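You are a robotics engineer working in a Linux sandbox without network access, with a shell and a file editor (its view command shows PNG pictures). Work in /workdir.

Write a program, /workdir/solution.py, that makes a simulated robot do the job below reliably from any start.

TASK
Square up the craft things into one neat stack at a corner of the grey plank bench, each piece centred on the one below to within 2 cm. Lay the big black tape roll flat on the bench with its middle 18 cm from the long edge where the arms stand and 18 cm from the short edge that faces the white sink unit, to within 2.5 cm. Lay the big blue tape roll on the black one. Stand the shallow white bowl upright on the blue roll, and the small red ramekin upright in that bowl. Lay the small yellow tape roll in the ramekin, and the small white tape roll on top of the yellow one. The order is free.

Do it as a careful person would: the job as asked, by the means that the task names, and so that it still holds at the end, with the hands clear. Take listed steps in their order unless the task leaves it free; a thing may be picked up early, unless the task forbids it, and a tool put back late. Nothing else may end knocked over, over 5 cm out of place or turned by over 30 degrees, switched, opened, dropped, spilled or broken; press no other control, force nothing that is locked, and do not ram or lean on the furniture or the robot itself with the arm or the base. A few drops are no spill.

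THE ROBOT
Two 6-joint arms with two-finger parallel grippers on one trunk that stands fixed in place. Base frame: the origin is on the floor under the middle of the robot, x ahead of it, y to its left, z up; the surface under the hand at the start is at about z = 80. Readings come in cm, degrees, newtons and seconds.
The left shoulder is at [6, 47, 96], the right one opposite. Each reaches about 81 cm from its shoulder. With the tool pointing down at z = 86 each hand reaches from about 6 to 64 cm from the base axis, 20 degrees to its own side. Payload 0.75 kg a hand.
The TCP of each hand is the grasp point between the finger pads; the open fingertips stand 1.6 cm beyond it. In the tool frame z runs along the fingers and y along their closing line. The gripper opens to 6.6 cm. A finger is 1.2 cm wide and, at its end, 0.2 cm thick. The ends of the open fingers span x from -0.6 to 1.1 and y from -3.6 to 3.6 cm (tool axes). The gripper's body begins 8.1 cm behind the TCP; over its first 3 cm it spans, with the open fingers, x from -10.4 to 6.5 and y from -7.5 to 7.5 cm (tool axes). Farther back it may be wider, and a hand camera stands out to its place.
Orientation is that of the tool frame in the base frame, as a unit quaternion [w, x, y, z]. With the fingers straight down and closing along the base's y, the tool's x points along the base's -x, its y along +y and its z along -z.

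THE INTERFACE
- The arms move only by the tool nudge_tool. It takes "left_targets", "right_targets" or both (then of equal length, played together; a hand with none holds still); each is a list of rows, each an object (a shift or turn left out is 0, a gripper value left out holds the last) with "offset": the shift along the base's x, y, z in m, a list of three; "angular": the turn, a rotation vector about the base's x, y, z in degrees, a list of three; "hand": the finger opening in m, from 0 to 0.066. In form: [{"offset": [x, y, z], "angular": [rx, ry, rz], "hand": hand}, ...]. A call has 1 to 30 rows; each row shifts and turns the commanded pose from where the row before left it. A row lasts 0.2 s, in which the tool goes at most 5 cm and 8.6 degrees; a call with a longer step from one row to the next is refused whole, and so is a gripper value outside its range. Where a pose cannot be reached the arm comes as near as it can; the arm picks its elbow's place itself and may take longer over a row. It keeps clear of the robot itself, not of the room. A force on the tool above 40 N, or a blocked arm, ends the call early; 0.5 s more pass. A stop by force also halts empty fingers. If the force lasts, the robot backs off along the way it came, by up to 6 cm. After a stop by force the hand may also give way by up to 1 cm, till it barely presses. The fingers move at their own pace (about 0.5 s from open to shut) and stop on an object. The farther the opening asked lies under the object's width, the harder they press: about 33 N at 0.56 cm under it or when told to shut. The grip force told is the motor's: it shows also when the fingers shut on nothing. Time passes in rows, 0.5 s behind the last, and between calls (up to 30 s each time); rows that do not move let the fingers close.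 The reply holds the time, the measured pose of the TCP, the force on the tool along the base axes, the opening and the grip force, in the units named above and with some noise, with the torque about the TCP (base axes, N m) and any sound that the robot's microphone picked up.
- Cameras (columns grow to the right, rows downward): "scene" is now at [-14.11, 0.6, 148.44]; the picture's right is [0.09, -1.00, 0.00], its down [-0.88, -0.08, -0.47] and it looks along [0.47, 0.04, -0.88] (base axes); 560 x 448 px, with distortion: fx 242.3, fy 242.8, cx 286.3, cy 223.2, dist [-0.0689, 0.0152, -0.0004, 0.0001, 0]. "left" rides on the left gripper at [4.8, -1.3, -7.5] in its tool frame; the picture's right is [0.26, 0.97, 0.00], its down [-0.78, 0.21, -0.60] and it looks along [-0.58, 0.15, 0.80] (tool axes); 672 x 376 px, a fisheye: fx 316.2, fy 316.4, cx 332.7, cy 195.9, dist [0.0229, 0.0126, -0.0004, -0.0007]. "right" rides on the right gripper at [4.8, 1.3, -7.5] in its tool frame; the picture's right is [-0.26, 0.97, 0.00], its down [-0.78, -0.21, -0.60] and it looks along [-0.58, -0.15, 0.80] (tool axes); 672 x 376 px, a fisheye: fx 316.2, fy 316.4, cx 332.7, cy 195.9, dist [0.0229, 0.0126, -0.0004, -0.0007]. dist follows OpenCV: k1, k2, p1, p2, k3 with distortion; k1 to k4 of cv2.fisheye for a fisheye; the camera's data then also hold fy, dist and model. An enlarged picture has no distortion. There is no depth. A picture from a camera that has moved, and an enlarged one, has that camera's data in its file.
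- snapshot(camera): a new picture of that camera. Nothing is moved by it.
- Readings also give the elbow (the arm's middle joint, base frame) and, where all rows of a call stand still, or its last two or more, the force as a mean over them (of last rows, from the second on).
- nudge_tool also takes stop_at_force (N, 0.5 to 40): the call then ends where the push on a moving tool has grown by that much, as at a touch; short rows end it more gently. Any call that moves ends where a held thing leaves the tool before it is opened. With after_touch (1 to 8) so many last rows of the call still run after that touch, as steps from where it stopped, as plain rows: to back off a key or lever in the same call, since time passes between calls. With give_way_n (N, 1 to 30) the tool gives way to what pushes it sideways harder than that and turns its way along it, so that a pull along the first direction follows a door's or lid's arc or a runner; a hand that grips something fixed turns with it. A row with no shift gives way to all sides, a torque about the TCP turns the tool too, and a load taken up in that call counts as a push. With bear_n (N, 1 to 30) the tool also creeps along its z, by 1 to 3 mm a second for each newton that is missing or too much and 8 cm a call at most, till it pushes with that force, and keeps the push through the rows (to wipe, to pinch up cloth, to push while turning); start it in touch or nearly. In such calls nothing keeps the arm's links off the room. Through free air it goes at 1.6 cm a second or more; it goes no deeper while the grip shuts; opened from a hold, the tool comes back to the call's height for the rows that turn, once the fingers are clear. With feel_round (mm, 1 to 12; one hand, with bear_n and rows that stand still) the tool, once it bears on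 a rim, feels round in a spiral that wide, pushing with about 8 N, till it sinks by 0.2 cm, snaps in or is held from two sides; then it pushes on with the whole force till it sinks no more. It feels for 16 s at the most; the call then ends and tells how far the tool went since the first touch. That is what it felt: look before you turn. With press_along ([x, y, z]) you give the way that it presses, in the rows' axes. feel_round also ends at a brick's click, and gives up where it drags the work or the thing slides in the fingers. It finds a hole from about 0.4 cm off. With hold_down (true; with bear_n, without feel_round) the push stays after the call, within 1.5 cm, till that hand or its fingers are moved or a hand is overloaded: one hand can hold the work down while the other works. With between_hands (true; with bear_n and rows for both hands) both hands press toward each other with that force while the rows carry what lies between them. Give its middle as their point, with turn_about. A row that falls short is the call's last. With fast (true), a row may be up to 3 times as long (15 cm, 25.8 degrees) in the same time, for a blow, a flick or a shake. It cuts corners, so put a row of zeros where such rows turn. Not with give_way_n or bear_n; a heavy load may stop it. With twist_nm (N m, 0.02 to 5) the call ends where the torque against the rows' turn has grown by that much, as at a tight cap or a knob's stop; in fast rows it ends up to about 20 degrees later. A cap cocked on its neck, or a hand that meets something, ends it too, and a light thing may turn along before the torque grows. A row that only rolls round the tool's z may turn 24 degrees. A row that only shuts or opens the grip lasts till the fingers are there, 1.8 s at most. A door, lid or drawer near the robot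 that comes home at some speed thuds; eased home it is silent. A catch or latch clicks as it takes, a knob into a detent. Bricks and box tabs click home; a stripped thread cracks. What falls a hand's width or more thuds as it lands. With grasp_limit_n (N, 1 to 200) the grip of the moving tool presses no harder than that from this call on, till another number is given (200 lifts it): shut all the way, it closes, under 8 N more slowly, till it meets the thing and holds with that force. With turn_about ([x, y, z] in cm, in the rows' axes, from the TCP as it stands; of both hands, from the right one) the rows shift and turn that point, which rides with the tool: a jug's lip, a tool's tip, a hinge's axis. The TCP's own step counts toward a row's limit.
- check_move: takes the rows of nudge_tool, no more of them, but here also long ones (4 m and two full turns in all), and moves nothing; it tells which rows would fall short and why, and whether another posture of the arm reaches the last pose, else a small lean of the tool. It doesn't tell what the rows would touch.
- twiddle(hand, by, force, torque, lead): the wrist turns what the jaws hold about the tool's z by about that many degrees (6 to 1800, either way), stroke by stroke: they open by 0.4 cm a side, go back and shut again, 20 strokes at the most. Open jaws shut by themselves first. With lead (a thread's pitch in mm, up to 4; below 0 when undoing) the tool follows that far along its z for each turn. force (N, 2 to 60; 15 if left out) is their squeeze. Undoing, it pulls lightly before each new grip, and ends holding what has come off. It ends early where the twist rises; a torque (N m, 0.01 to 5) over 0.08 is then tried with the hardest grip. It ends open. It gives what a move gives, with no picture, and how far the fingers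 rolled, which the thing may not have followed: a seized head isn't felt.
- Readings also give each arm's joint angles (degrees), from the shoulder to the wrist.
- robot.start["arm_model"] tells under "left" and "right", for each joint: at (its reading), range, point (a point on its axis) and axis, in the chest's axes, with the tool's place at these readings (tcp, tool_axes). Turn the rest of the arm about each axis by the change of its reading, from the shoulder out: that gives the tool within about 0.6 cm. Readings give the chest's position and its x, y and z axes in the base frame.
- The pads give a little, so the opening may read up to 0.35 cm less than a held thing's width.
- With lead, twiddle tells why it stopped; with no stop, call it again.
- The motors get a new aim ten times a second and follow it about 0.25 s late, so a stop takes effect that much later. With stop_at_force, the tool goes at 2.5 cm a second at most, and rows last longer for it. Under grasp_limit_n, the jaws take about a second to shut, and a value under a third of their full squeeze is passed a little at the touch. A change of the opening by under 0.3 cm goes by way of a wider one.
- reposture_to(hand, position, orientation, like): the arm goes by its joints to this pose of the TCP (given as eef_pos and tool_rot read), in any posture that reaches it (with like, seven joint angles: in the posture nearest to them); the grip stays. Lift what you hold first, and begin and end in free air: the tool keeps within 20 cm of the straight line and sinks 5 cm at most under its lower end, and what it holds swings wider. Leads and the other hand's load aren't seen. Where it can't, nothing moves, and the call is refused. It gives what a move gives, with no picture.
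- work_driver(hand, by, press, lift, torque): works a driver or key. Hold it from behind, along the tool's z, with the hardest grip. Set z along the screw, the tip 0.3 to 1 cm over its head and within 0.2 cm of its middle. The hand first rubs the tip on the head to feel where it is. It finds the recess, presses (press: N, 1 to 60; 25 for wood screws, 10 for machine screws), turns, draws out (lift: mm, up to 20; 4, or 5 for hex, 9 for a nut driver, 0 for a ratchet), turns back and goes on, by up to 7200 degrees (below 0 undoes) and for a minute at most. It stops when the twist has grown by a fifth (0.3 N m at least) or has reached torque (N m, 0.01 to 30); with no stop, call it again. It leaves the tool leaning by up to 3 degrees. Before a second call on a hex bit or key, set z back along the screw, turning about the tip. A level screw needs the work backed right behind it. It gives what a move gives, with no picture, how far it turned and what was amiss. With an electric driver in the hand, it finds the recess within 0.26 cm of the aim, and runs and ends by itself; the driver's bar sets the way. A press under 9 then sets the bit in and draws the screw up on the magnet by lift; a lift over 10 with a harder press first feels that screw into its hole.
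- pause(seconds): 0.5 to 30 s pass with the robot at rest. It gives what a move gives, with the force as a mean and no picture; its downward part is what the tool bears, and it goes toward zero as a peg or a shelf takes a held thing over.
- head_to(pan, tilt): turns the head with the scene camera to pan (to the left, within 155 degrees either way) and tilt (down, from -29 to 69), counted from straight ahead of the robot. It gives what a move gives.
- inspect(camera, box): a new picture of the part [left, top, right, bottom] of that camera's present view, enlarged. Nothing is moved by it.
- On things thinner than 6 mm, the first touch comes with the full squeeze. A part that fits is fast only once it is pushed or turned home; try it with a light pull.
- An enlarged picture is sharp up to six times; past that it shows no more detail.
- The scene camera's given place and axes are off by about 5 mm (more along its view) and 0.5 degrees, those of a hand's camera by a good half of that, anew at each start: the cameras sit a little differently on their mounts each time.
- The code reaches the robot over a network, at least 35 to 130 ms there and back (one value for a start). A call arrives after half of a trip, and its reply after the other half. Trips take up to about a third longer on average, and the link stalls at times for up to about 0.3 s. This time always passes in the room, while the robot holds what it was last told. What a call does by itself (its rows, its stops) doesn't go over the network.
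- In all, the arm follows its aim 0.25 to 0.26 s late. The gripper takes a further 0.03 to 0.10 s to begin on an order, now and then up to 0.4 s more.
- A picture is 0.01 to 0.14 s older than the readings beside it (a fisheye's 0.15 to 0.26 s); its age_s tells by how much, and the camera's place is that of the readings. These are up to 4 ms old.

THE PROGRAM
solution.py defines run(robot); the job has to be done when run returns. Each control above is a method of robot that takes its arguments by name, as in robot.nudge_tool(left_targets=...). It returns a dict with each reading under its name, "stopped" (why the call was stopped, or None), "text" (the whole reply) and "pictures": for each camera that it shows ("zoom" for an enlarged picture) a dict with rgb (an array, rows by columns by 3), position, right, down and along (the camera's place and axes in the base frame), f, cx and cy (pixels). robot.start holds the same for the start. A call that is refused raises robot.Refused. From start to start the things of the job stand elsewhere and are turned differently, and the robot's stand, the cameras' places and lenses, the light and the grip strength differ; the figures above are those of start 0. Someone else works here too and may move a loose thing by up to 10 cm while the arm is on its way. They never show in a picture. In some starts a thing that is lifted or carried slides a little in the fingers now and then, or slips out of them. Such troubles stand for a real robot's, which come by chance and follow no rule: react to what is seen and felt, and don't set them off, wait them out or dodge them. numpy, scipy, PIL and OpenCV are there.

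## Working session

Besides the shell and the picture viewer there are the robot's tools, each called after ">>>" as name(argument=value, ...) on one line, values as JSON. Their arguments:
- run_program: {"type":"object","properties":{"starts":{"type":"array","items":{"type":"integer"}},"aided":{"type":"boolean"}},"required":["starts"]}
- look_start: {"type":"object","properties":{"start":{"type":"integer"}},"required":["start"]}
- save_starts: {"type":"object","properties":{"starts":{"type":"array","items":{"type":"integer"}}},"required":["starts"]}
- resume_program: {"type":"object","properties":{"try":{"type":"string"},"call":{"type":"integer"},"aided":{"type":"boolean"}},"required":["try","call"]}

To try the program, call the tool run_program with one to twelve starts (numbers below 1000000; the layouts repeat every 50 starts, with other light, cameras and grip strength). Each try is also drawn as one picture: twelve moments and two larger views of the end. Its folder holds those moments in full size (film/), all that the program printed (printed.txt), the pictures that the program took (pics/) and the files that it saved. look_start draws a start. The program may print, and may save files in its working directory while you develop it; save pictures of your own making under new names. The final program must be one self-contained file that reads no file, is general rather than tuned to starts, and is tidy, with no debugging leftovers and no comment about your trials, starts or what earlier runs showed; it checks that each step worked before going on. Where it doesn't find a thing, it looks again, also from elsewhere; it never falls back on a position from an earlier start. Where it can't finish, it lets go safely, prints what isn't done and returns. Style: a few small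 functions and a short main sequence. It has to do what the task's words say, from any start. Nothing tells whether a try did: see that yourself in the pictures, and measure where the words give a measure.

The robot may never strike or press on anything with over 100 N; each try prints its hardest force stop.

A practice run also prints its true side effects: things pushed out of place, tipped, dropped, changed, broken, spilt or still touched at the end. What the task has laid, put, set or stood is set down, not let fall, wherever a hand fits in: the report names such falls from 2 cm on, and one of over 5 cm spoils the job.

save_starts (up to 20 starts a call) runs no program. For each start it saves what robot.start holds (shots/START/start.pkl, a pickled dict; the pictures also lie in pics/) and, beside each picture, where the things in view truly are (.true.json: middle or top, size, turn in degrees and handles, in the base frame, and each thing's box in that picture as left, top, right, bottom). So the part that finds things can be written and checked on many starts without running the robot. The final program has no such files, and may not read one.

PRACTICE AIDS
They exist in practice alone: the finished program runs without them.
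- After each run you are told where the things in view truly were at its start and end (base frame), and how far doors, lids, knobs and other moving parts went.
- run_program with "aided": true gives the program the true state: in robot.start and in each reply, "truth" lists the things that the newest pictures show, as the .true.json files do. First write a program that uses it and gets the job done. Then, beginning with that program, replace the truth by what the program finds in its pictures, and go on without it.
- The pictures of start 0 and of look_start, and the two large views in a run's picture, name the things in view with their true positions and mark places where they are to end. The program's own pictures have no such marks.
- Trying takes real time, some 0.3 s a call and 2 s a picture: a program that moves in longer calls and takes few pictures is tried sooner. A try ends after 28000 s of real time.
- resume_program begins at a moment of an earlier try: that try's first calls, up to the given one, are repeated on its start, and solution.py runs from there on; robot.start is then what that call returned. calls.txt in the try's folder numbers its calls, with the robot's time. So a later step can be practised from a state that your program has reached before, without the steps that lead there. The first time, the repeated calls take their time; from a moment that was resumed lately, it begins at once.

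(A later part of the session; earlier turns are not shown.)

```bash
cd /workdir && cat build.sh && cat src/p1.py
```

```text
cd /workdir; cat src/p1.py src/p2.py src/p3.py > sol.py; if [ "$1" = dev ]; then cat sol.py src/dev.py > solution.py; else cp sol.py solution.py; fi
"""Stack the tape rolls, the bowl and the ramekin at the corner of the plank bench.

Lengths are in cm and angles in degrees. Every piece is round, so its pose is the
middle of its top and its axis; both come from fitting its circular edges to a
picture. All places are kept in the scene camera's frame, and an arm is tied to
that frame afresh by a close look before each grasp and each release.
"""
from collections import namedtuple

import cv2
import numpy as np
from scipy.ndimage import median_filter, uniform_filter1d
from scipy.optimize import least_squares
from scipy.spatial.transform import Rotation as Rot

UP = np.array([0.0, 0.0, 1.0])
BENCH_Z = 80.0
CORNER_TO_GOAL = np.array([18.0, 18.0, 0.0])
LIGHT, DARK, RED = (.33, .34, .33), (-.33, -.34, -.33), (1.5, -1, -.5)

Pose = namedtuple('Pose', 'top up')
Outline = namedtuple('Outline', 'points out along step')
Move = namedtuple('Move', 'cost name arm grip origin pick_yaw target place_yaw')

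# seat: how far over its foot the next piece rests. tint: range of log(green / blue).
# edges, the foot last: radius, depth under the top, colour inside minus outside, and where the edge shows,
# as a range of how far that side faces the camera (outward over upward part of the line of sight).
Piece = namedtuple('Piece', 'radius height seat tint edges')
ALL, NEAR = (-99, 99), (.08, 99)
PIECES = {
    'black roll': Piece(5.72, 4.8, 4.8, (-.24, .28), [
        (4.07, 0, (1.2, .3, -.9), ALL), (3.78, 0, DARK, ALL), (5.72, 0, LIGHT, NEAR), (5.72, 4.8, DARK, NEAR)]),
    'blue roll': Piece(5.6, 2.5, 2.5, (-9, -.24), [
        (4.11, 0, (1, 0, -1), ALL), (3.8, 0, DARK, ALL), (5.6, 0, (-.4, .2, .9), ALL), (5.6, 2.5, (-1, 0, 1), NEAR)]),
    'bowl': Piece(6.95, 4.3, 0.5, (-.24, .6), [
        (6.97, .07, LIGHT, ALL), (5.44, 3.85, LIGHT, (.5, 99))]),
    'ramekin': Piece(4.42, 4.6, 0.8, (-.24, 9), [
        (4.28, 0, (-.5, .7, .5), ALL), (4.5, .08, RED, (-.6, 0)), (4.21, 4.55, RED, NEAR)]),
    'yellow roll': Piece(3.1, 1.9, 1.9, (.28, 9), [
        (3.1, 0, (.5, .5, 0), ALL), (2.02, 0, (0, -1.5, .8), ALL), (3.1, 1.9, (.5, .5, -1), NEAR)]),
    'white roll': Piece(3.1, 1.9, 1.9, (-.24, .28), [
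        (3.1, 0, LIGHT, ALL), (2.02, 0, (.3, -.3, -1), ALL)]),
}
ORDER = list(PIECES)

# The big pieces are pinched by the wall; the small rolls are held by spreading the fingers in their core,
# so that they fit into the ramekin. wall, depth: where the pads go. lean: the wall's slope.
# loose, tight: the openings asked. held: the range of the opening with the piece in hand.
Hold = namedtuple('Hold', 'wall depth lean loose tight held')
HOLDS = {
    'black roll': Hold(4.75, 2.2, 0, 4.2, 0, (1.3, 2.6)),
    'blue roll': Hold(4.7, 1.0, 0, 4.0, 0, (1.2, 2.5)),
    'bowl': Hold(6.25, 1.5, 17, 3.4, 0, (.15, 1.3)),
    'ramekin': Hold(4.15, 1.5, 0, 2.4, 0, (.2, 1.3)),
    'yellow roll': Hold(0, .6, 0, 0, 3.6, (.4, 2.8)),
    'white roll': Hold(0, .6, 0, 0, 3.6, (.4, 2.8)),
}

DOWN = np.diag([-1.0, 1.0, -1.0])
PAD = np.array([.42, 0, .8])
UPPER_ARM, FOREARM, WRIST, REACH = 30.6, 30.0, 19.97, 59.8
SIDES, TILTS, YAWS = np.array([-1, 1]), np.arange(0, 56, 5), np.arange(-90, 91, 15)


class Mishap(Exception):
    """A step did not work out; the bench has to be looked over again."""


# ---------------------------------------------------------------- geometry

def unit(v):
    return v / (np.linalg.norm(v, axis=-1, keepdims=True) + 1e-12)


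def apart(a, b):
    """Distance seen from above."""
    return np.linalg.norm((a - b)[..., :2], axis=-1)


def turn(rotvecs):
    rotvecs = np.asarray(rotvecs, float)
    return Rot.from_rotvec(rotvecs.reshape(-1, 3), degrees=True).as_matrix().reshape(*rotvecs.shape, 3)


def rotvec(matrix):
    return Rot.from_matrix(matrix).as_rotvec(degrees=True)


def angle(a, b):
    return np.degrees(np.arccos(np.clip((a * b).sum(-1), -1, 1)))


def align(a, b):
    """The smallest rotation that takes direction a to direction b."""
    return turn(unit(np.cross(a, b)) * angle(a, b))


def circle(up, count):
    """Unit vectors all round an axis."""
    phase = np.arange(count)[:, None] * 2 * np.pi / count
    first = unit(np.cross((.1, 1, .2), up))
    return np.cos(phase) * first + np.sin(phase) * np.cross(up, first)


def grid(xs, ys, z):
    return np.stack(np.broadcast_arrays(xs[:, None], ys, z), -1)


def standing(name, foot):
    return Pose(foot + PIECES[name].height * UP, UP)


def foot_of(name, pose):
    return pose.top - PIECES[name].height * pose.up


def seat_of(name, pose):
    """Where the foot of the next piece belongs."""
    return foot_of(name, pose) + PIECES[name].seat * pose.up


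def rims(name, pose, margin=0.0):
    """The top and bottom circles of a cylinder round a piece."""
    ring = (PIECES[name].radius + margin) * circle(pose.up, 16)
    return np.array([pose.top + ring, foot_of(name, pose) + ring])


def summit(name, pose):
    """The height of a piece's highest point."""
    return pose.top[2] + PIECES[name].radius * np.hypot(*pose.up[:2])


def covers(upper, lower, poses):
    """Whether one piece lies on or in another."""
    overlap = PIECES[upper].radius + PIECES[lower].radius - apart(poses[upper].top, poses[lower].top)
    return overlap > .5 and foot_of(upper, poses[upper])[2] > foot_of(lower, poses[lower])[2] + .2


def slide(point, eye, height):
    """Move a point along the line of sight to a height."""
    return eye + (point - eye) * (height - eye[2]) / (point[2] - eye[2])


def finished_stack(goal):
    poses, foot = {}, goal
    for name in ORDER:
        poses[name] = standing(name, foot)
        foot = seat_of(name, poses[name])
    return poses


# ---------------------------------------------------------------- pictures

def sample(image, pixels):
    flat = pixels.reshape(-1, 2).astype(np.float32)
    padded = np.vstack([flat, np.zeros((-len(flat) % 1024, 2), np.float32)]).reshape(-1, 1024, 2)
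    values = cv2.remap(image, padded, None, cv2.INTER_LINEAR).reshape(-1, *image.shape[2:])
    return values[:len(flat)].reshape(*pixels.shape[:-1], *image.shape[2:])


class View:
    """A picture with its camera, and a mask of the part that the fingers leave free."""

    def __init__(self, picture, eye, twist=np.eye(3)):
        self.cam, self.eye = picture, eye
        self.axes = np.array([picture[k] for k in ('right', 'down', 'along')]) @ twist.T
        self.image = cv2.GaussianBlur(np.float32(picture['rgb']), (0, 0), 0.7)
        self.log = np.log(self.image + 12)
        self.free = np.ones(self.image.shape[:2], np.float32)

    def project(self, points):
        local = (points - self.eye) @ self.axes.T
        radius = np.hypot(local[..., 0], local[..., 1]) + 1e-9
        if self.cam.get('model') == 'fisheye':
            ideal = np.arctan2(radius, local[..., 2])
        else:
            ideal = radius / np.maximum(local[..., 2], 1e-3)
        k1, k2 = self.cam.get('dist', (0, 0))[:2]
        scale = ideal * (1 + ideal ** 2 * (k1 + k2 * ideal ** 2)) / radius
        focal = self.cam['f'], self.cam.get('fy', self.cam['f'])
        return local[..., :2] * scale[..., None] * focal + (self.cam['cx'], self.cam['cy'])

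    def shows(self, pixels):
        return sample(self.free, pixels) > .99

    def hide(self, sections):
        """Mask a solid, given as a row of cross-sections."""
        share = np.linspace(0, 1, 7)[:, None, None]
        for near, far in zip(sections, sections[1:]):
            slices = self.project(near + share * (far - near)).clip(-3000, 3000).astype(np.int32)
            for pair in zip(slices, slices[1:]):
                cv2.fillConvexPoly(self.free, cv2.convexHull(np.vstack(pair)), 0)

    def contrast(self, points, outline, gap):
        """How well each set of outline points lies on the colour steps that it should."""
        inner, outer = self.project(points - gap * outline.out), self.project(points + gap * outline.out)
        step = ((sample(self.log, inner) - sample(self.log, outer)) * outline.step).sum(-1)
        return (np.tanh(4 * step) * self.shows(outer) * self.shows(inner)).sum(-1)

    def edges(self, points, outline, reach):
        """For each outline point the best edge within reach (px): place, normal, weight, visibility."""
        pixels = self.project(points)
        normal = unit(self.project(points + .02 * outline.along) - pixels)[:, ::-1] * (1, -1)
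        normal *= np.sign((normal * (self.project(points + .02 * outline.out) - pixels)).sum(1))[:, None]
        offsets = np.arange(-reach - 1, reach + 1.01, .5)
        line = pixels[:, None] + offsets[:, None] * normal[:, None]
        profile, seen = sample(self.image, line), self.shows(line).all(1)
        step = ((profile[:, :-4] - profile[:, 4:]) * outline.step[:, None]).sum(-1)
        step /= profile.mean((1, 2))[:, None] + 12
        peak = step.argmax(1)
        inside = (peak > 0) & (peak < step.shape[1] - 1)
        a, b, c = (step[np.arange(len(step)), peak.clip(1, step.shape[1] - 2) + k] for k in (-1, 0, 1))
        offset = offsets[peak + 2] + .25 * inside * (a - c) / np.minimum(a - 2 * b + c, -1e-6)
        return pixels + offset[:, None] * normal, normal, np.clip(b / .12, 0, 1) * inside * seen, seen


def piece_outline(name, pose, eye, count=48, covered=False):
    """The edges of a piece that show from eye; of a covered piece, only its foot."""
    out, rows = circle(pose.up, 2 * count if covered else count), []
    for radius, depth, step, (low, high) in PIECES[name].edges[-1 if covered else 0:]:
        points = pose.top + radius * out - depth * pose.up
        facing = ((eye - points) * out).sum(1) / np.maximum((eye - points) @ pose.up, 1)
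        ring = np.stack([points, out, np.cross(pose.up, out), np.tile(step, (len(out), 1))])
        rows.append(ring[:, (low < facing) & (facing < high)])
    return Outline(*np.hstack(rows))


def finger_outline(pos, rot, opening):
    """The edges of both fingers that the hand's camera sees."""
    back, across = np.linspace(.15, 4.6, 20)[:, None], np.linspace(.1, .7, 10)[:, None]
    rows = []
    for start, along, out, run in (((-.1, 0, 1.62), (-.36, .1, -1), (-1, -.5, .2), back),
                                   ((.89, .2, 1.62), (.2, .447, -1), (.7, .7, .3), back),
                                   ((0, 0, 1.62), (1, 0, 0), (0, -.5, 1), across)):
        line = np.stack(np.broadcast_arrays(np.add(start, (0, opening / 2, 0)) + run * along, out, along))
        rows += [line, line * (1, -1, 1)]
    points, out, along = np.hstack(rows) @ rot.T
    return Outline(points + pos, out, along, np.tile(DARK, (len(points), 1)))


def fit(view, outline, centre, spread, tilt, gaps=(.35, .25, .17, .12)):
    """Shift and tilt an outline onto a picture: random searches from several seeds, then least squares.

    Returns the new centre, the rotation about it, and the shares of the outline that match and that show.
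    """
    def rotation(x):
        return turn(x[..., 3:] @ np.eye(2, 3))

    def placed(x, points):
        return centre + x[..., None, :3] + (points - centre) @ rotation(x).swapaxes(-1, -2)

    def polish(x):
        def misses(x):
            return ((view.project(placed(x, outline.points)) - found) * normal).sum(1)

        for reach in (4, 3, 2):
            found, normal, weight, seen = view.edges(placed(x, outline.points), outline, reach)
            x = least_squares(lambda x: np.r_[weight * misses(x), 2 * x / scale], x, loss='cauchy', f_scale=.6,
                              max_nfev=10).x
        return centre + x[:3], rotation(x), (weight * (abs(misses(x)) < 1)).mean(), seen.mean()

    rng = np.random.default_rng(0)
    scale, seeds = np.r_[spread, tilt, tilt], np.zeros((1, 5))
    sparse = Outline(*(field[::2] for field in outline))
    for gap, width, count, keep in zip(gaps, (1, .35, .12, .05), (5000, 300, 150, 100), (12, 6, 3, 3)):
        steps = rng.uniform(-1, 1, (count, 1, 5)) * scale * width ** np.array([1, 1, .7, .5, .5])
        trials = seeds + steps * np.linspace(0, 2, count).clip(0, 1)[:, None, None]
        score = view.contrast(placed(trials.reshape(-1, 5), sparse.points), sparse, gap).reshape(count, -1)
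        if len(seeds) > 1:
            trials, score = trials[score.argmax(0), np.arange(len(seeds))], score.max(0)
        seeds = trials.reshape(-1, 5)[np.argsort(-score.ravel())[:keep]]
    return max(map(polish, seeds), key=lambda result: result[2])


def locate(view, guesses, spread, tilt, share=.5, covered=False):
    """Fit pieces (name: pose) to a picture as one body. Returns the pose of the last, or None."""
    outlines = [piece_outline(name, pose, view.eye, covered=covered) for name, pose in guesses.items()]
    guess = list(guesses.values())[-1]
    top, rotation, match, seen = fit(view, Outline(*np.hstack(outlines)), guess.top, spread, tilt)
    return Pose(top, rotation @ guess.up) if match > max(.2, share * seen) else None


def has_colour(view, name, pose):
    """Whether the top or the near side, whichever is more colourful, has the piece's tint."""
    piece, out = PIECES[name], circle(pose.up, 36)
    near = out[np.argsort(out @ (view.eye - pose.top))[-12:]]
    tints = [np.median(sample(view.log, view.project(pose.top + points)) @ (0, 1, -1))
             for points in ((piece.radius - .55) * out, piece.radius * near - .7 * pose.up)]
    return piece.tint[0] < max(tints, key=abs) < piece.tint[1]


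def candidates(view, name, tops):
    """The few places among tops where the piece's outline fits the picture best."""
    middle = tops.mean(0)
    outline = piece_outline(name, Pose(middle, UP), view.eye, 20)
    score = np.hstack([view.contrast(part[:, None] - middle + outline.points, outline, .25)
                       for part in np.array_split(tops, 20)]) / len(outline.points)
    for _ in range(4):
        if score.max() > .15:
            best = tops[score.argmax()]
            score[apart(tops, best) < 4] = -1
            yield Pose(best, UP)


def find_corner(view):
    """The near right corner of the bench: where the grain of the planks ends, both ways."""
    xs, ys = np.arange(8, 70, .2), np.arange(-65, 35, .2)
    pixels = view.project(grid(xs, ys, BENCH_Z))
    shade = sample(view.log, pixels).mean(-1)
    ridges = uniform_filter1d(abs(shade - median_filter(shade, (9, 1))) * view.shows(pixels), 5, 0)
    grain = np.minimum(ridges / np.percentile(ridges, 72), 1) - .5
    beyond = grain[::-1, ::-1].cumsum(0).cumsum(1)[::-1, ::-1]
    i, j = np.unravel_index(beyond.argmax(), beyond.shape)
    if not (16 < i < len(xs) - 100 and 18 < j < len(ys) - 100 and grain[i:i + 100, j:j + 100].mean() > .1):
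        return None
    across = np.median(shade[:, j + 10:j + 170], axis=1)
    i = max(range(i - 12, i + 28), key=lambda k: across[k:k + 4].mean() - across[k - 4:k].mean())
    along = grain[i + 10:i + 170].mean(0)
    j = max(range(j - 10, j + 11), key=lambda k: along[k:k + 8].mean() - along[k - 8:k].mean())
    return np.array([xs[i] - .1, ys[j] - .1, BENCH_Z])
```

```bash
cd /workdir && cat src/p2.py
```

```text
# ---------------------------------------------------------------- arms

class Arm:
    """One arm. pos and rot are its readings, corrected by shift and twist into the scene camera's frame."""

    def __init__(self, robot, side):
        self.robot, self.side, self.sign = robot, side, 1 if side == 'left' else -1
        self.reading, self.shift, self.twist, self.slack = robot.start, np.zeros(3), np.eye(3), 0.0
        self.load, self.in_hand, self.parked = None, None, False
        self.setbacks = {name: np.zeros((len(SIDES), len(TILTS))) for name in ORDER}
        self.mount = self.find_mount(robot.start['pictures'][side])

    @property
    def shoulder(self):
        return np.array([6, 47 * self.sign, 96]) + self.shift

    @property
    def pos(self):
        return self.reading[self.side + '_eef_pos'] + self.shift

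    @property
    def rot(self):
        return self.twist @ Rot.from_quat(np.roll(self.reading[self.side + '_tool_rot'], -1)).as_matrix()

    @property
    def opening(self):
        return self.reading[self.side + '_opening']

    @property
    def held(self):
        return Pose(self.pos + self.rot @ self.in_hand.top, self.rot @ self.in_hand.up)

    def holds(self, name):
        return HOLDS[name].held[0] < self.opening < HOLDS[name].held[1]

    def find_mount(self, picture):
        """How far the hand's camera sits from its given place, told by where it sees the fingers."""
        view = View(picture, np.array(picture['position']))
        outline = finger_outline(self.pos, self.rot, self.opening)
        tcp, _, match, _ = fit(view, outline, self.pos, (.8, .8, .9), .01, (.1, .07, .05, .04))
        return (self.pos - tcp) @ self.rot * (match > .45)

    def view(self):
        """A picture from the hand's camera, with the fingers and their load masked."""
        picture = self.robot.snapshot(camera=self.side)['pictures'][self.side]
        lever = self.twist @ (picture['position'] + self.shift - self.pos)
        view = View(picture, self.pos + lever + self.rot @ self.mount, self.twist)
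        finger = np.array([[(x, y + self.opening / 2, z) for x in xs for y in (-.2, thick)] for z, xs, thick in
                           ((1.75, (-.25, 1.1), .35), (-3, (-1.9, 2), 2.4), (-5.6, (-2.6, 3.3), 2.6))])
        for mirror in (1, -1):
            view.hide(self.pos + finger * (1, mirror, 1) @ self.rot.T)
        if self.load:
            view.hide(rims(self.load, self.held))
        return view

    def register(self, believed, true):
        """Correct the readings, so that what the arm believes to be at one pose is at the other."""
        twist = align(believed.up, true.up)
        self.shift = self.shift + true.top - self.pos - twist @ (believed.top - self.pos)
        self.twist = twist @ self.twist

    def elbow(self, wrist):
        line = wrist - self.shoulder
        span = np.linalg.norm(line, axis=-1, keepdims=True)
        run = (span ** 2 + UPPER_ARM ** 2 - FOREARM ** 2) / (2 * span)
        rise = np.sqrt(np.maximum(UPPER_ARM ** 2 - run ** 2, 0))
        return self.shoulder + run * unit(line) + rise * unit(np.cross(line, np.cross(UP, line)))

    def body(self, pos, rot, opening):
        """Balls (centres, radii) that fill the hand and the forearm, for any number of poses."""
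        fingers = [(x, side * (opening / 2 + y), z, radius) for side in (-1, 1) for x, y, z, radius in
                   ((.4, .2, 1.1, .55), (.3, .5, -.6, 1), (.1, 1, -3, 1.7), (.5, 1.2, -5.6, 2.5))]
        rail = [(0, y, -9.8, 2.6) for y in (-6, -3, 0, 3, 6)]
        rest = [(5.4, -1.5 * self.sign, -8.2, 1.4), (-9, 0, -12.3, 3.4), (0, 0, -14, 3.8), (0, 0, -WRIST, 4)]
        balls = np.array(fingers + rail + rest)
        centres = pos[..., None, :] + balls[:, :3] @ rot.swapaxes(-1, -2)
        wrist = centres[..., -1:, :]
        forearm = wrist + (self.elbow(wrist) - wrist) * np.array([[.2], [.4], [.6]])
        return np.concatenate([centres, forearm], -2), np.r_[balls[:, 3], 3.2, 3.2, 3.2]

    def pitch(self, pos, rot):
        """The shoulder's pitch from upright at a pose, and its axis."""
        wrist = pos - WRIST * rot[:, 2]
        upper, axis = unit(self.elbow(wrist) - self.shoulder), unit(np.cross(UP, wrist - self.shoulder))
        return np.degrees(np.arctan2(np.cross(UP, upper) @ axis, upper[2])), axis

    def rows(self, waypoints, pace):
        """Short rows through the waypoints. Where the shoulder turns back, an extra row takes up its play."""
        pos, rot = self.pos, self.rot
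        for to_pos, to_rot in waypoints:
            shift, spin = to_pos - pos, rotvec(to_rot @ rot.T)
            count = int(max(np.linalg.norm(shift) / pace, np.linalg.norm(spin) / 7)) + 1
            for _ in range(count):
                before, axis = self.pitch(pos, rot)
                pos, rot = pos + shift / count, turn(spin / count) @ rot
                change = self.pitch(pos, rot)[0] - before
                play = .75 + .68 * np.sin(np.radians(max(before - 11.3, 0)))
                extra = np.clip(np.sign(change) * play - self.slack, -2.6, 2.6) * (abs(change) * count > .12)
                if abs(extra) > .15:
                    self.slack += extra
                    yield np.radians(extra) * np.cross(axis, pos - self.shoulder), extra * axis
                self.slack = np.clip(self.slack + change, -play, play)
                yield shift / count, spin / count

    def send(self, rows, **limits):
        self.reading, self.parked = self.robot.nudge_tool(**{self.side + '_targets': rows + [{}]}, **limits), False
        if self.load and not self.holds(self.load):
            name, self.load = self.load, None
            raise Mishap(f'the {name} slipped out of the fingers')
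        return not self.reading['stopped']

    def follow(self, waypoints, pace=3.2, **limits):
        """Move through (pos, rot) waypoints, at pace cm a row. Returns False if something stopped the arm."""
        rows = [{'offset': list(shift / 100), 'angular': list(spin)} for shift, spin in self.rows(waypoints, pace)]
        return all(self.send(rows[k:k + 29], **limits) for k in range(0, len(rows), 29))

    def settle(self, pos, rot, within=.25):
        """Go straight to a pose, correcting until the readings are there."""
        for _ in range(4):
            if np.linalg.norm(pos - self.pos) < within and np.linalg.norm(rotvec(rot @ self.rot.T)) < 1.5:
                return
            self.follow([(pos, rot)])
        if np.linalg.norm(pos - self.pos) > 1.2:
            raise Mishap(f'the {self.side} hand did not get to where it was sent')

    def descend(self, pos, rot):
        """Go slowly down to a pose. Returns False, without pushing on, if the hand stays above it."""
        self.follow([(pos, rot)], 1)
        return self.pos[2] < pos[2] + 1.1

    def grip(self, opening):
        self.send([{'hand': opening / 100}, {}])

    def release(self):
        name, self.load = self.load, None
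        self.grip(HOLDS[name].loose)

    def headroom(self, pos, rot, poses):
        """How far each pose has to be raised for the hand and its load to pass over the pieces."""
        centres, radii = self.body(pos, rot, self.opening)
        if self.load:
            foot = pos[..., None, :] + rims(self.load, self.in_hand)[1] @ rot.swapaxes(-1, -2)
            centres, radii = np.concatenate([centres, foot], -2), np.r_[radii, np.zeros(foot.shape[-2])]
        ground = np.full(centres.shape[:-1], BENCH_Z)
        for name, pose in poses.items():
            if name != self.load:
                over = apart(centres, pose.top) < PIECES[name].radius + radii + 2.5
                ground = np.maximum(ground, over * summit(name, pose))
        return np.maximum((ground + 2 + radii - centres[..., 2]).max(-1), 0)

    def rise(self, poses):
        """Go straight up, until the hand and its load are clear of the pieces."""
        self.follow([(self.pos + (self.headroom(self.pos, self.rot, poses) + .7) * UP, self.rot)])

    def travel(self, pos, rot, poses):
        """Go to above a pose, as low as the pieces on the way allow; higher after each stop."""
        for extra in (0, 1.5, 3):
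            share = np.linspace(0, 1, int(apart(pos, self.pos) / 2.5) + 3)[:, None]
            line, rots = self.pos + share * (pos - self.pos), turn(share * rotvec(rot @ self.rot.T)) @ self.rot
            lift = self.headroom(line, rots, poses)
            away = np.maximum(apart(line[:, None], line) - 2.5, 0)
            line += (np.where(lift > 0, lift - away, 0).max(1).clip(0)[:, None] + extra) * UP
            wrist = line - WRIST * rots[:, :, 2] - self.shoulder
            excess = apart(wrist, 0) - np.sqrt((REACH + .3) ** 2 - wrist[:, 2] ** 2)
            line -= excess.clip(0)[:, None] * unit(wrist * (1, 1, 0))
            if self.follow(zip(line, rots)):
                return
        raise Mishap(f'the {self.side} arm was stopped on its way')


# ---------------------------------------------------------------- planning

def bearing(arm, point):
    return np.degrees(np.arctan2(*(point - arm.shoulder)[1::-1]))


def grasp_pose(name, pose, side, tilt, yaw):
    """Tool poses that hold a piece: at one side of it, tilted outward for reach, heading along yaw."""
    hold = HOLDS[name]
    side, tilt, yaw = (value[..., None] for value in np.broadcast_arrays(side, tilt, yaw))
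    frame = align(UP, pose.up) @ turn(yaw * UP)
    rot = frame @ turn(side * (-hold.lean, 0, 0)) @ turn(tilt * (0, -1, 0)) @ DOWN
    return pose.top + side * hold.wall * frame[..., 1] - hold.depth * pose.up - rot @ PAD, rot


def grasp_costs(arm, name, pose, poses):
    """For each side and tilt, the cost of holding the piece at a pose with the best heading, and that heading."""
    yaws = bearing(arm, pose.top) + YAWS
    pos, rot = grasp_pose(name, pose, SIDES[:, None, None], TILTS[:, None], yaws)
    wrist = pos - WRIST * rot[..., 2]
    span = np.maximum(*(np.linalg.norm(wrist + lift * UP - arm.shoulder, axis=-1) for lift in (0, 6)))
    bend = angle(unit(wrist - arm.elbow(wrist)), rot[..., 2])
    centres, radii = arm.body(pos, rot, HOLDS[name].loose)
    room = (centres[..., 2] - radii - BENCH_Z)[..., radii > 1].min(-1) + 1
    for other, place in poses.items():
        if other != name and apart(place.top, pose.top) > 4:
            outside = np.stack([apart(centres, place.top) - PIECES[other].radius,
                                centres[..., 2] - summit(other, place)]).clip(0)
            room = np.minimum(room, (np.hypot(*outside) - radii).min(-1))
    hidden = 1 - unit((pos - pose.top)[..., :2]) @ unit(pose.top[:2] + (13, 0))
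    cost = ((span - 55).clip(0) ** 2 / 6 + (3 - room).clip(0) ** 2 + (YAWS / 60) ** 2
            + ((TILTS[:, None] / 25) ** 2 + .7 * hidden if HOLDS[name].wall else (TILTS[:, None] / 9) ** 2))
    cost[(span > REACH) | (room < .7) | (bend < 15) | (bend > 118)] = np.inf
    return cost.min(-1), yaws[cost.argmin(-1)]


def plan_move(arms, name, origin, target, poses):
    """The best way for one arm to take a piece from one pose to another."""
    moves = []
    for arm in arms:
        (pick, pick_yaw), (place, place_yaw) = (grasp_costs(arm, name, pose, poses) for pose in (origin, target))
        cost = pick + place + arm.setbacks[name]
        best = np.unravel_index(cost.argmin(), cost.shape)
        grip = SIDES[best[0]], TILTS[best[1]]
        moves.append(Move(cost[best], name, arm, grip, origin, pick_yaw[best], target, place_yaw[best]))
    return min(moves, key=lambda move: move.cost)


def plan_stopover(arms, name, poses, goal):
    """The move to the free spot from which a piece best goes on to the stack, with the cost of both legs."""
    radius, moves = PIECES[name].radius, []
    others = {other: pose for other, pose in poses.items() if other != name}
    later = {**poses, **dict(list(finished_stack(goal).items())[:ORDER.index(name) + 1])}
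    steps = np.arange(radius + 4, 47, 3.5)
    for foot in grid(steps, steps, 0).reshape(-1, 3) + goal - CORNER_TO_GOAL:
        free = all(apart(foot, pose.top) > radius + PIECES[other].radius + 2.5 for other, pose in others.items())
        behind = foot[0] > goal[0] and abs(foot[1] - goal[1] * (foot[0] + 13) / (goal[0] + 13)) < radius + 8
        if free and radius + 11 < apart(foot, goal) < 33 and not behind:
            first = plan_move(arms, name, poses[name], standing(name, foot), poses)
            second = plan_move(arms, name, first.target, later[name], later)
            moves.append(first._replace(cost=first.cost + second.cost + apart(foot, poses[name].top) / 30))
    return min(moves, key=lambda move: move.cost, default=Move(np.inf, *[None] * 7))


def in_the_way(arms, other, name, target, poses):
    """Whether a later piece lies on the next one or near its target, or would be hard to grasp afterwards."""
    crowds = apart(poses[other].top, target.top) < PIECES[other].radius + PIECES[name].radius + 2
    now, then = (min(grasp_costs(arm, other, poses[other], state)[0].min() for arm in arms)
                 for state in (poses, {**poses, name: target}))
    return covers(other, name, poses) or crowds or then > now + 2.5


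def next_move(bench):
    """Take the next piece to the stack; first clear its way, or bring it within reach of the better arm."""
    poses, arms, (name, *later) = bench.poses, bench.arms, ORDER[bench.built():]
    if name not in poses:
        raise Mishap(f'the {name} was not found')
    target = bench.target(name)
    for other in sorted(set(later) & set(poses), key=lambda other: (-foot_of(other, poses[other])[2], other)):
        if in_the_way(arms, other, name, target, poses):
            move = plan_stopover(arms, other, poses, bench.goal)
            if move.cost < np.inf:
                return move
    move = plan_move(arms, name, poses[name], target, poses)
    if move.cost > 10:
        detour = plan_stopover(arms, name, poses, bench.goal)
        move = detour if detour.cost + 5 < move.cost else move
    if move.cost == np.inf:
        raise Mishap(f'no arm can take the {name} to the stack')
    return move
```

```bash
cd /workdir && cat src/p3.py && cat src/dev.py
```

```text
# ---------------------------------------------------------------- the bench

class Bench:
    """The goal and the pose of each piece, as the scene camera sees them."""

    def __init__(self, robot, arms):
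        self.robot, self.arms = robot, arms
        self.poses, self.offsets, self.zooms, self.lift = {}, [], [], np.zeros(3)
        self.goal = self.overview = None

    def picture(self, reply, camera):
        return View(reply['pictures'][camera], reply['pictures'][camera]['position'] + self.lift)

    def zoom(self, points):
        """An enlarged picture that holds the points; one taken since anything last moved will do."""
        pixels, size = self.overview.project(points).reshape(-1, 2), np.array(self.overview.free.shape[::-1])
        half = size * np.clip((np.ptp(pixels, axis=0) / 2 / size).max() + .005, 1 / 12, .5)
        for width, view in self.zooms:
            if width < 1.3 * half[0] and view.shows(view.project(points)).all():
                return view
        middle = np.clip((pixels.min(0) + pixels.max(0)) / 2, half, size - half)
        box = [int(edge) for edge in np.r_[middle - half, middle + half]]
        self.zooms.append((half[0], self.picture(self.robot.inspect(camera='scene', box=box), 'zoom')))
        return self.zooms[-1][1]

    def measure(self, name, guess, spread, tilt, share=.5, covered=False, view=None):
        """The pose of a piece near a guess, from a close picture; None if it is not there."""
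        view = view or self.zoom(rims(name, guess, 2))
        pose = locate(view, {name: guess}, spread, tilt, share, covered)
        return pose if pose and (covered or has_colour(view, name, pose)) else None

    def search(self, name, view=None):
        """Look for a piece all over this end of the bench: lying on it or at its height in the stack, level or not."""
        area = self.goal - CORNER_TO_GOAL + grid(np.arange(-2, 66, .4), np.arange(-2, 76, .4), 0).reshape(-1, 3)
        wide = view or self.zoom(np.array([area - 5 * UP, area + 12 * UP])[:, ::7])
        for spread, tilt in (((1.5, 1.5, 2), 5), ((3, 3, 3), 30)):
            for height in sorted({PIECES[name].height, finished_stack(0 * UP)[name].top[2]}):
                for guess in candidates(wide, name, area + height * UP):
                    pose = self.measure(name, guess, spread, tilt, .55, view=view)
                    if pose:
                        return pose
        return None

    def search_by_hand(self, name):
        """Look for a piece with the hands' cameras, behind the stack and where it was last seen."""
        for spot in [self.goal + (14, 0, 0)] + [pose.top for pose in [self.poses.get(name)] if pose]:
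            for arm in self.arms:
                rot = turn(bearing(arm, spot) * UP) @ turn((0, -25, 0)) @ DOWN
                arm.travel(spot - rot @ (-2, 0, 20), rot, self.poses)
                view = arm.view()
                park(self, arm)
                pose = self.search(name, view)
                if pose:
                    return settled(name, pose, view.eye)
        return None

    def find_goal(self):
        """Find the corner of the bench, at the height at which the scene camera sees the pieces stand."""
        for pan, tilt in ((0, 50), (-12, 55), (8, 45)):
            self.robot.head_to(pan=pan, tilt=tilt)
            self.overview, self.zooms = self.picture(self.robot.snapshot(camera='scene'), 'scene'), []
            corner = find_corner(self.overview)
            if corner is not None:
                self.goal = corner + CORNER_TO_GOAL
                break
        else:
            raise Mishap('the corner of the bench was not found')
        found = {name: self.search(name) for name in ORDER}
        heights = [foot_of(name, pose)[2] for name, pose in found.items() if pose]
        self.lift = (BENCH_Z - np.median(heights or [BENCH_Z])) * UP
        for view in [self.overview] + [view for _, view in self.zooms]:
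            view.eye = view.eye + self.lift
        self.goal = slide(corner + self.lift, self.overview.eye, BENCH_Z) + CORNER_TO_GOAL

    def find(self, name, above):
        """Where a piece is now. A roll under the next piece shows only its foot, if anything."""
        known, stacked = self.poses.get(name), finished_stack(self.goal)
        if name.endswith('roll') and above in self.poses and abs(self.poses[above].top - stacked[above].top)[2] < 1.2:
            if not known or apart(known.top, self.poses[above].top) > 3.5:
                known = Pose(np.r_[self.poses[above].top[:2], stacked[name].top[2]], UP)
            seen = name != 'yellow roll' and self.measure(name, known, (1.8, 1.8, .2), .5, covered=True)
            return Pose(seen.top, UP) if seen else known
        pose = known and self.measure(name, known, (2, 2, 1.5), 8) or self.search(name)
        if pose:
            return settled(name, pose, self.overview.eye)
        if known and any(covers(other, name, self.poses) for other in self.poses):
            return known
        return self.search_by_hand(name)

    def survey(self):
        """Bring all poses up to date, from the top of the stack down."""
        self.zooms = []
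        if self.goal is None:
            self.find_goal()
        for name, above in zip(ORDER[::-1], [None] + ORDER[:0:-1]):
            self.poses[name] = self.find(name, above)
            self.poses = {name: pose for name, pose in self.poses.items() if pose}

    def built(self):
        """How many pieces of the stack stand right."""
        foot = self.goal
        for count, name in enumerate(ORDER):
            pose = self.poses.get(name)
            if not pose or angle(pose.up, UP) > 7 or apart(foot_of(name, pose), foot) > 1.5:
                return count
            if abs(foot_of(name, pose)[2] - foot[2]) > 1:
                return count
            foot = seat_of(name, pose)
        return len(ORDER)

    def target(self, name):
        """The pose that a piece is to have on the stack as it now stands. Both small rolls go mid-ramekin."""
        index = ORDER.index(name)
        foot = seat_of(ORDER[index - 1], self.poses[ORDER[index - 1]]) if index else self.goal
        if name == 'white roll':
            foot = np.r_[self.poses['ramekin'].top[:2], foot[2]]
        return standing(name, foot)


def settled(name, pose, eye):
    """A picture tells depth least well: slide a level piece along the line of sight to the height where it rests."""
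    for height in (BENCH_Z + PIECES[name].height, finished_stack(BENCH_Z * UP)[name].top[2]):
        if abs(pose.top[2] - height) < 1 and angle(pose.up, UP) < 4:
            return Pose(slide(pose.top, eye, height), UP)
    return pose


# ---------------------------------------------------------------- handling

def park(bench, arm):
    """Take the hand up and out of the scene camera's way; lower and let go first of what it still holds."""
    if arm.load:
        arm.follow([(arm.pos + (BENCH_Z - .3 - foot_of(arm.load, arm.held)[2]) * UP, arm.rot)], 1, stop_at_force=20)
        arm.release()
    if not arm.parked:
        arm.rise(bench.poses)
        arm.twist = np.eye(3)
        for each in bench.arms:
            each.shift = np.median(bench.offsets or [np.zeros(3)], axis=0)
        arm.travel(arm.shoulder + (15, 0, 15), DOWN, bench.poses)
        arm.parked = True


def pick(bench, move):
    """Look at a piece with the hand's camera, from afar and from close by, and take hold of it."""
    name, arm, pose, hold = move.name, move.arm, move.origin, HOLDS[move.name]
    pos, rot = grasp_pose(name, pose, *move.grip, move.pick_yaw)
    above = pos + (hold.depth + 2) * pose.up

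    def look(spread):
        seen = locate(arm.view(), {name: pose}, spread, 5)
        if not seen:
            raise Mishap(f'the {name} is not where it was')
        arm.register(seen, pose)

    arm.grip(6.6)
    arm.travel(pose.top - rot @ (-1.5, -.4 * hold.wall * move.grip[0], 8), rot, bench.poses)
    look((3, 3, 1.5))
    arm.travel(above + UP, rot, bench.poses)
    arm.settle(above, rot, .5)
    look((1, 1, .8))
    arm.grip(hold.loose)
    arm.settle(above, rot)
    if not arm.descend(pos, rot):
        raise Mishap(f'the fingers met something on their way to the {name}')
    arm.settle(pos, rot, .37)
    arm.grip(hold.tight)
    if not arm.holds(name):
        raise Mishap(f'the fingers missed the {name}')
    arm.load, arm.in_hand = name, Pose((pose.top - pos) @ rot, pose.up @ rot)
    bench.offsets.append(arm.shift)


def line_up(bench, arm, under, spread):
    """Tie the arm to the scene again: by where its load is seen, or by where it sees the ramekin under its load."""
    if HOLDS[arm.load].wall:
        seen = (bench.measure(arm.load, arm.held, spread, 8, .45)
                or bench.measure(arm.load, arm.held, (3, 3, 3), 25, .45))
        if seen:
            arm.register(arm.held, seen)
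    elif 'ramekin' in under:
        seen = locate(arm.view(), {name: under[name] for name in ('bowl', 'ramekin') if name in under}, spread, 2.5)
        if not seen:
            raise Mishap('the ramekin is not where it was')
        arm.register(seen, under['ramekin'])


def place(bench, move):
    """Carry the held piece over its target, line it up by sight, and set it down."""
    name, arm, target = move.name, move.arm, move.target
    pos, rot = grasp_pose(name, target, *move.grip, move.place_yaw)
    under = {other: pose for other, pose in bench.poses.items() if other != name and apart(pose.top, target.top) < 4}
    rim = max([pose.top[2] for pose in under.values()] + [BENCH_Z]) - foot_of(name, target)[2]
    arm.rise(bench.poses)
    arm.travel(pos + (rim + 2.5) * UP, rot, bench.poses)
    for height, spread in ((rim + 2.2, (2.5, 2.5, 1.5)), (1 if HOLDS[name].wall else rim + .8, (1, 1, 1))):
        arm.settle(pos + max(height, arm.pos[2] - pos[2]) * UP, rot, .5)
        arm.settle(pos + height * UP, rot, .45)
        bench.zooms = []
        line_up(bench, arm, under, spread)
        if height > rim + 2:
            check_base(bench, under)
    arm.settle(pos + height * UP, rot)
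    if not arm.descend(pos - .2 * UP, rot) and height > 2:
        raise Mishap(f'the {name} did not go into the ramekin')
    arm.release()


def check_base(bench, under):
    """Make sure by the foot of its upper big roll that the stack is still in its place."""
    for name in [name for name in ('blue roll', 'black roll') if name in under][:1]:
        if not bench.measure(name, under[name], (.8, .8, .2), .5, .35, covered=True):
            raise Mishap(f'the {name} is not where it was')


def carry_out(bench, move):
    """Make a move. If it fails, the piece goes back where it was, and that grasp is less welcome from then on."""
    arm = move.arm
    try:
        pick(bench, move)
        place(bench, move)
        bench.poses[move.name] = move.target
    except Mishap as mishap:
        print(f'Trying again: {mishap}.')
        arm.setbacks[move.name] += np.outer(SIDES == move.grip[0], abs(TILTS - move.grip[1]) <= 5)
        if arm.load:
            place(bench, move._replace(target=move.origin, place_yaw=move.pick_yaw))
        else:
            arm.grip(HOLDS[move.name].loose)


def run(robot):
    bench = Bench(robot, [Arm(robot, 'left'), Arm(robot, 'right')])
    for moves_left in range(24, -1, -1):
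        try:
            for arm in bench.arms:
                park(bench, arm)
            bench.survey()
            if bench.built() == len(ORDER) or not moves_left:
                break
            carry_out(bench, next_move(bench))
        except (Mishap, robot.Refused) as mishap:
            print(f'Trying again: {mishap}.')
    missing = ORDER[bench.built():]
    print(f'Not in place: {", ".join(missing)}.' if missing else 'The stack is done.')


# ---- practice logging
import pickle,traceback,time
np.set_printoptions(suppress=True,linewidth=200,precision=2)
LOG=[];TXT=[];MOT=[];STATE={'truth':None,'stage':'','t':0,'arm':None}
def say(*a): TXT.append('%4.0f '%STATE['t']+' '.join(str(x) for x in a))
class Spy:
    def __init__(s,robot): s.r=robot; s.start=robot.start; s.Refused=robot.Refused; s.n=0
    def __getattr__(s,k):
        f=getattr(s.r,k)
        def g(**kw):
            s.n+=1; r=f(**kw)
            if r.get('pictures'): STATE['truth']=r.get('truth'); [p.__setitem__('truth',r.get('truth')) for p in r['pictures'].values()]
            if r.get('t'): STATE['t']=r['t']
            if k=='nudge_tool':
                side='left' if 'left_targets' in kw else 'right'; rows=kw[side+'_targets']
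                import sys; fr=sys._getframe(1); who=[]
                while fr and len(who)<7: who.append(fr.f_code.co_name); fr=fr.f_back
                who=[w for w in who if w in('settle','descend','travel','rise','grip','park')][:1]
                MOT.append(dict(n=s.n,t=r['t'],side=side,rows=rows,who=who and who[0],stage=STATE['stage'],goal=STATE.get('goal'),r={a:b for a,b in r.items() if a not in('pictures','truth')}))
                say('      c%d'%s.n,who and who[0],len(rows),'cmd',sum(np.array(x.get('offset',(0,0,0))) for x in rows)*100.,'miss',(np.array(r[side+'_eef_pos'])-STATE['goal']) if who!=['grip'] else '','F',r[side+'_force'],'o',r[side+'_opening'])
            if r.get('stopped'): say('STOPPED',r['stopped']); print('STOPPED',STATE['stage'],'c%d'%s.n,str(r['stopped'])[17:70])
            if any(w in r.get('text','') for w in('sound','thud','heard')): say('SOUND',[l for l in r['text'].split('\n') if any(w in l for w in('sound','thud','heard'))])
            return r
        return g
_fit,_locate,_pick,_place,_next,_run,_survey,_follow,_park=fit,locate,pick,place,next_move,run,Bench.survey,Arm.follow,park
def fit(*a,**k):
    STATE['fit']=r=_fit(*a,**k); return r
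def locate(view,guesses,spread,tilt,share=.5,covered=False):
    r=_locate(view,guesses,spread,tilt,share,covered); f=STATE['fit']; g=list(guesses.values())[-1]; arm=STATE['arm']
    LOG.append(dict(stage=STATE['stage'],cam=view.cam,eye=view.eye,axes=view.axes,free=np.packbits(view.free>.5),guesses={k:tuple(v) for k,v in guesses.items()},spread=spread,tilt=tilt,share=share,covered=covered,fit=f,ok=bool(r),t=STATE['t'],
        arm=arm and dict(pos=arm.pos,rot=arm.rot,side=arm.side,load=arm.load,held=arm.load and tuple(arm.held),shift=arm.shift,opening=arm.opening)))
    say('   #%d'%(len(LOG)-1),STATE['stage'],'hand' if view.cam.get('model') else 'foot' if covered else 'zoom',list(guesses),'d',f[0]-g.top,'up',(f[1]@g.up)[:2],'q %.2f/%.2f'%f[2:],'' if r else 'FAIL')
    return r
def pick(b,m):
    STATE['stage']='pick'; STATE['arm']=m.arm; _pick(b,m); say('  picked, shift',m.arm.shift,'twist',rotvec(m.arm.twist),'opening',m.arm.opening)
def place(b,m):
    STATE['stage']='place'; _place(b,m); say('  placed, shift',m.arm.shift,'twist',rotvec(m.arm.twist),'miss',m.arm.pos-grasp_pose(m.name,m.target,*m.grip,m.place_yaw)[0])
def park(b,arm): STATE['stage']='park'; _park(b,arm); STATE['stage']='survey'
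def next_move(b):
    say('built',b.built(),'goal',b.goal,' '.join(k[:3]+str(p.top.round(1))+('' if p.up[2]==1 else '~%.0f'%angle(p.up,UP)) for k,p in b.poses.items()))
    t=time.time(); m=_next(b)
    say('MOVE',m.name,m.arm.side,'cost %.1f'%m.cost,[int(x) for x in m.grip],'yaw %.0f %.0f'%(m.pick_yaw,m.place_yaw),'to',m.target.top,'%.1fs'%(time.time()-t)); STATE.setdefault('moves',[]).append(m.name[:3]+m.arm.side[0].upper()+str(m.grip[1])+('*' if apart(m.target.top,b.goal)>5 else ''))
    return m
def follow(s,waypoints,*a,**k):
    waypoints=list(waypoints); STATE['goal']=waypoints[-1][0]-s.shift; return _follow(s,waypoints,*a,**k)
Arm.follow=follow
def survey(s): STATE['stage']='survey'; STATE['bench']=s; _survey(s)
Bench.survey=survey
_print=print
def print(*a): say('PRINT',*a); _print(*a)
def run(robot):
    spy=Spy(robot)
    try: _run(spy)
    except Exception: print(traceback.format_exc()[-500:])
    print(' '.join(STATE.get('moves',[])))
    b=STATE.get('bench'); b and say('END goal',b.goal,' '.join(k[:3]+str(p.top.round(1))+('' if p.up[2]==1 else '~%.0f'%angle(p.up,UP)) for k,p in b.poses.items()))
    open('log.txt','w').write('\n'.join(TXT)+'\n'); pickle.dump(LOG,open('log.pkl','wb')); pickle.dump(MOT,open('mot.pkl','wb'))
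```

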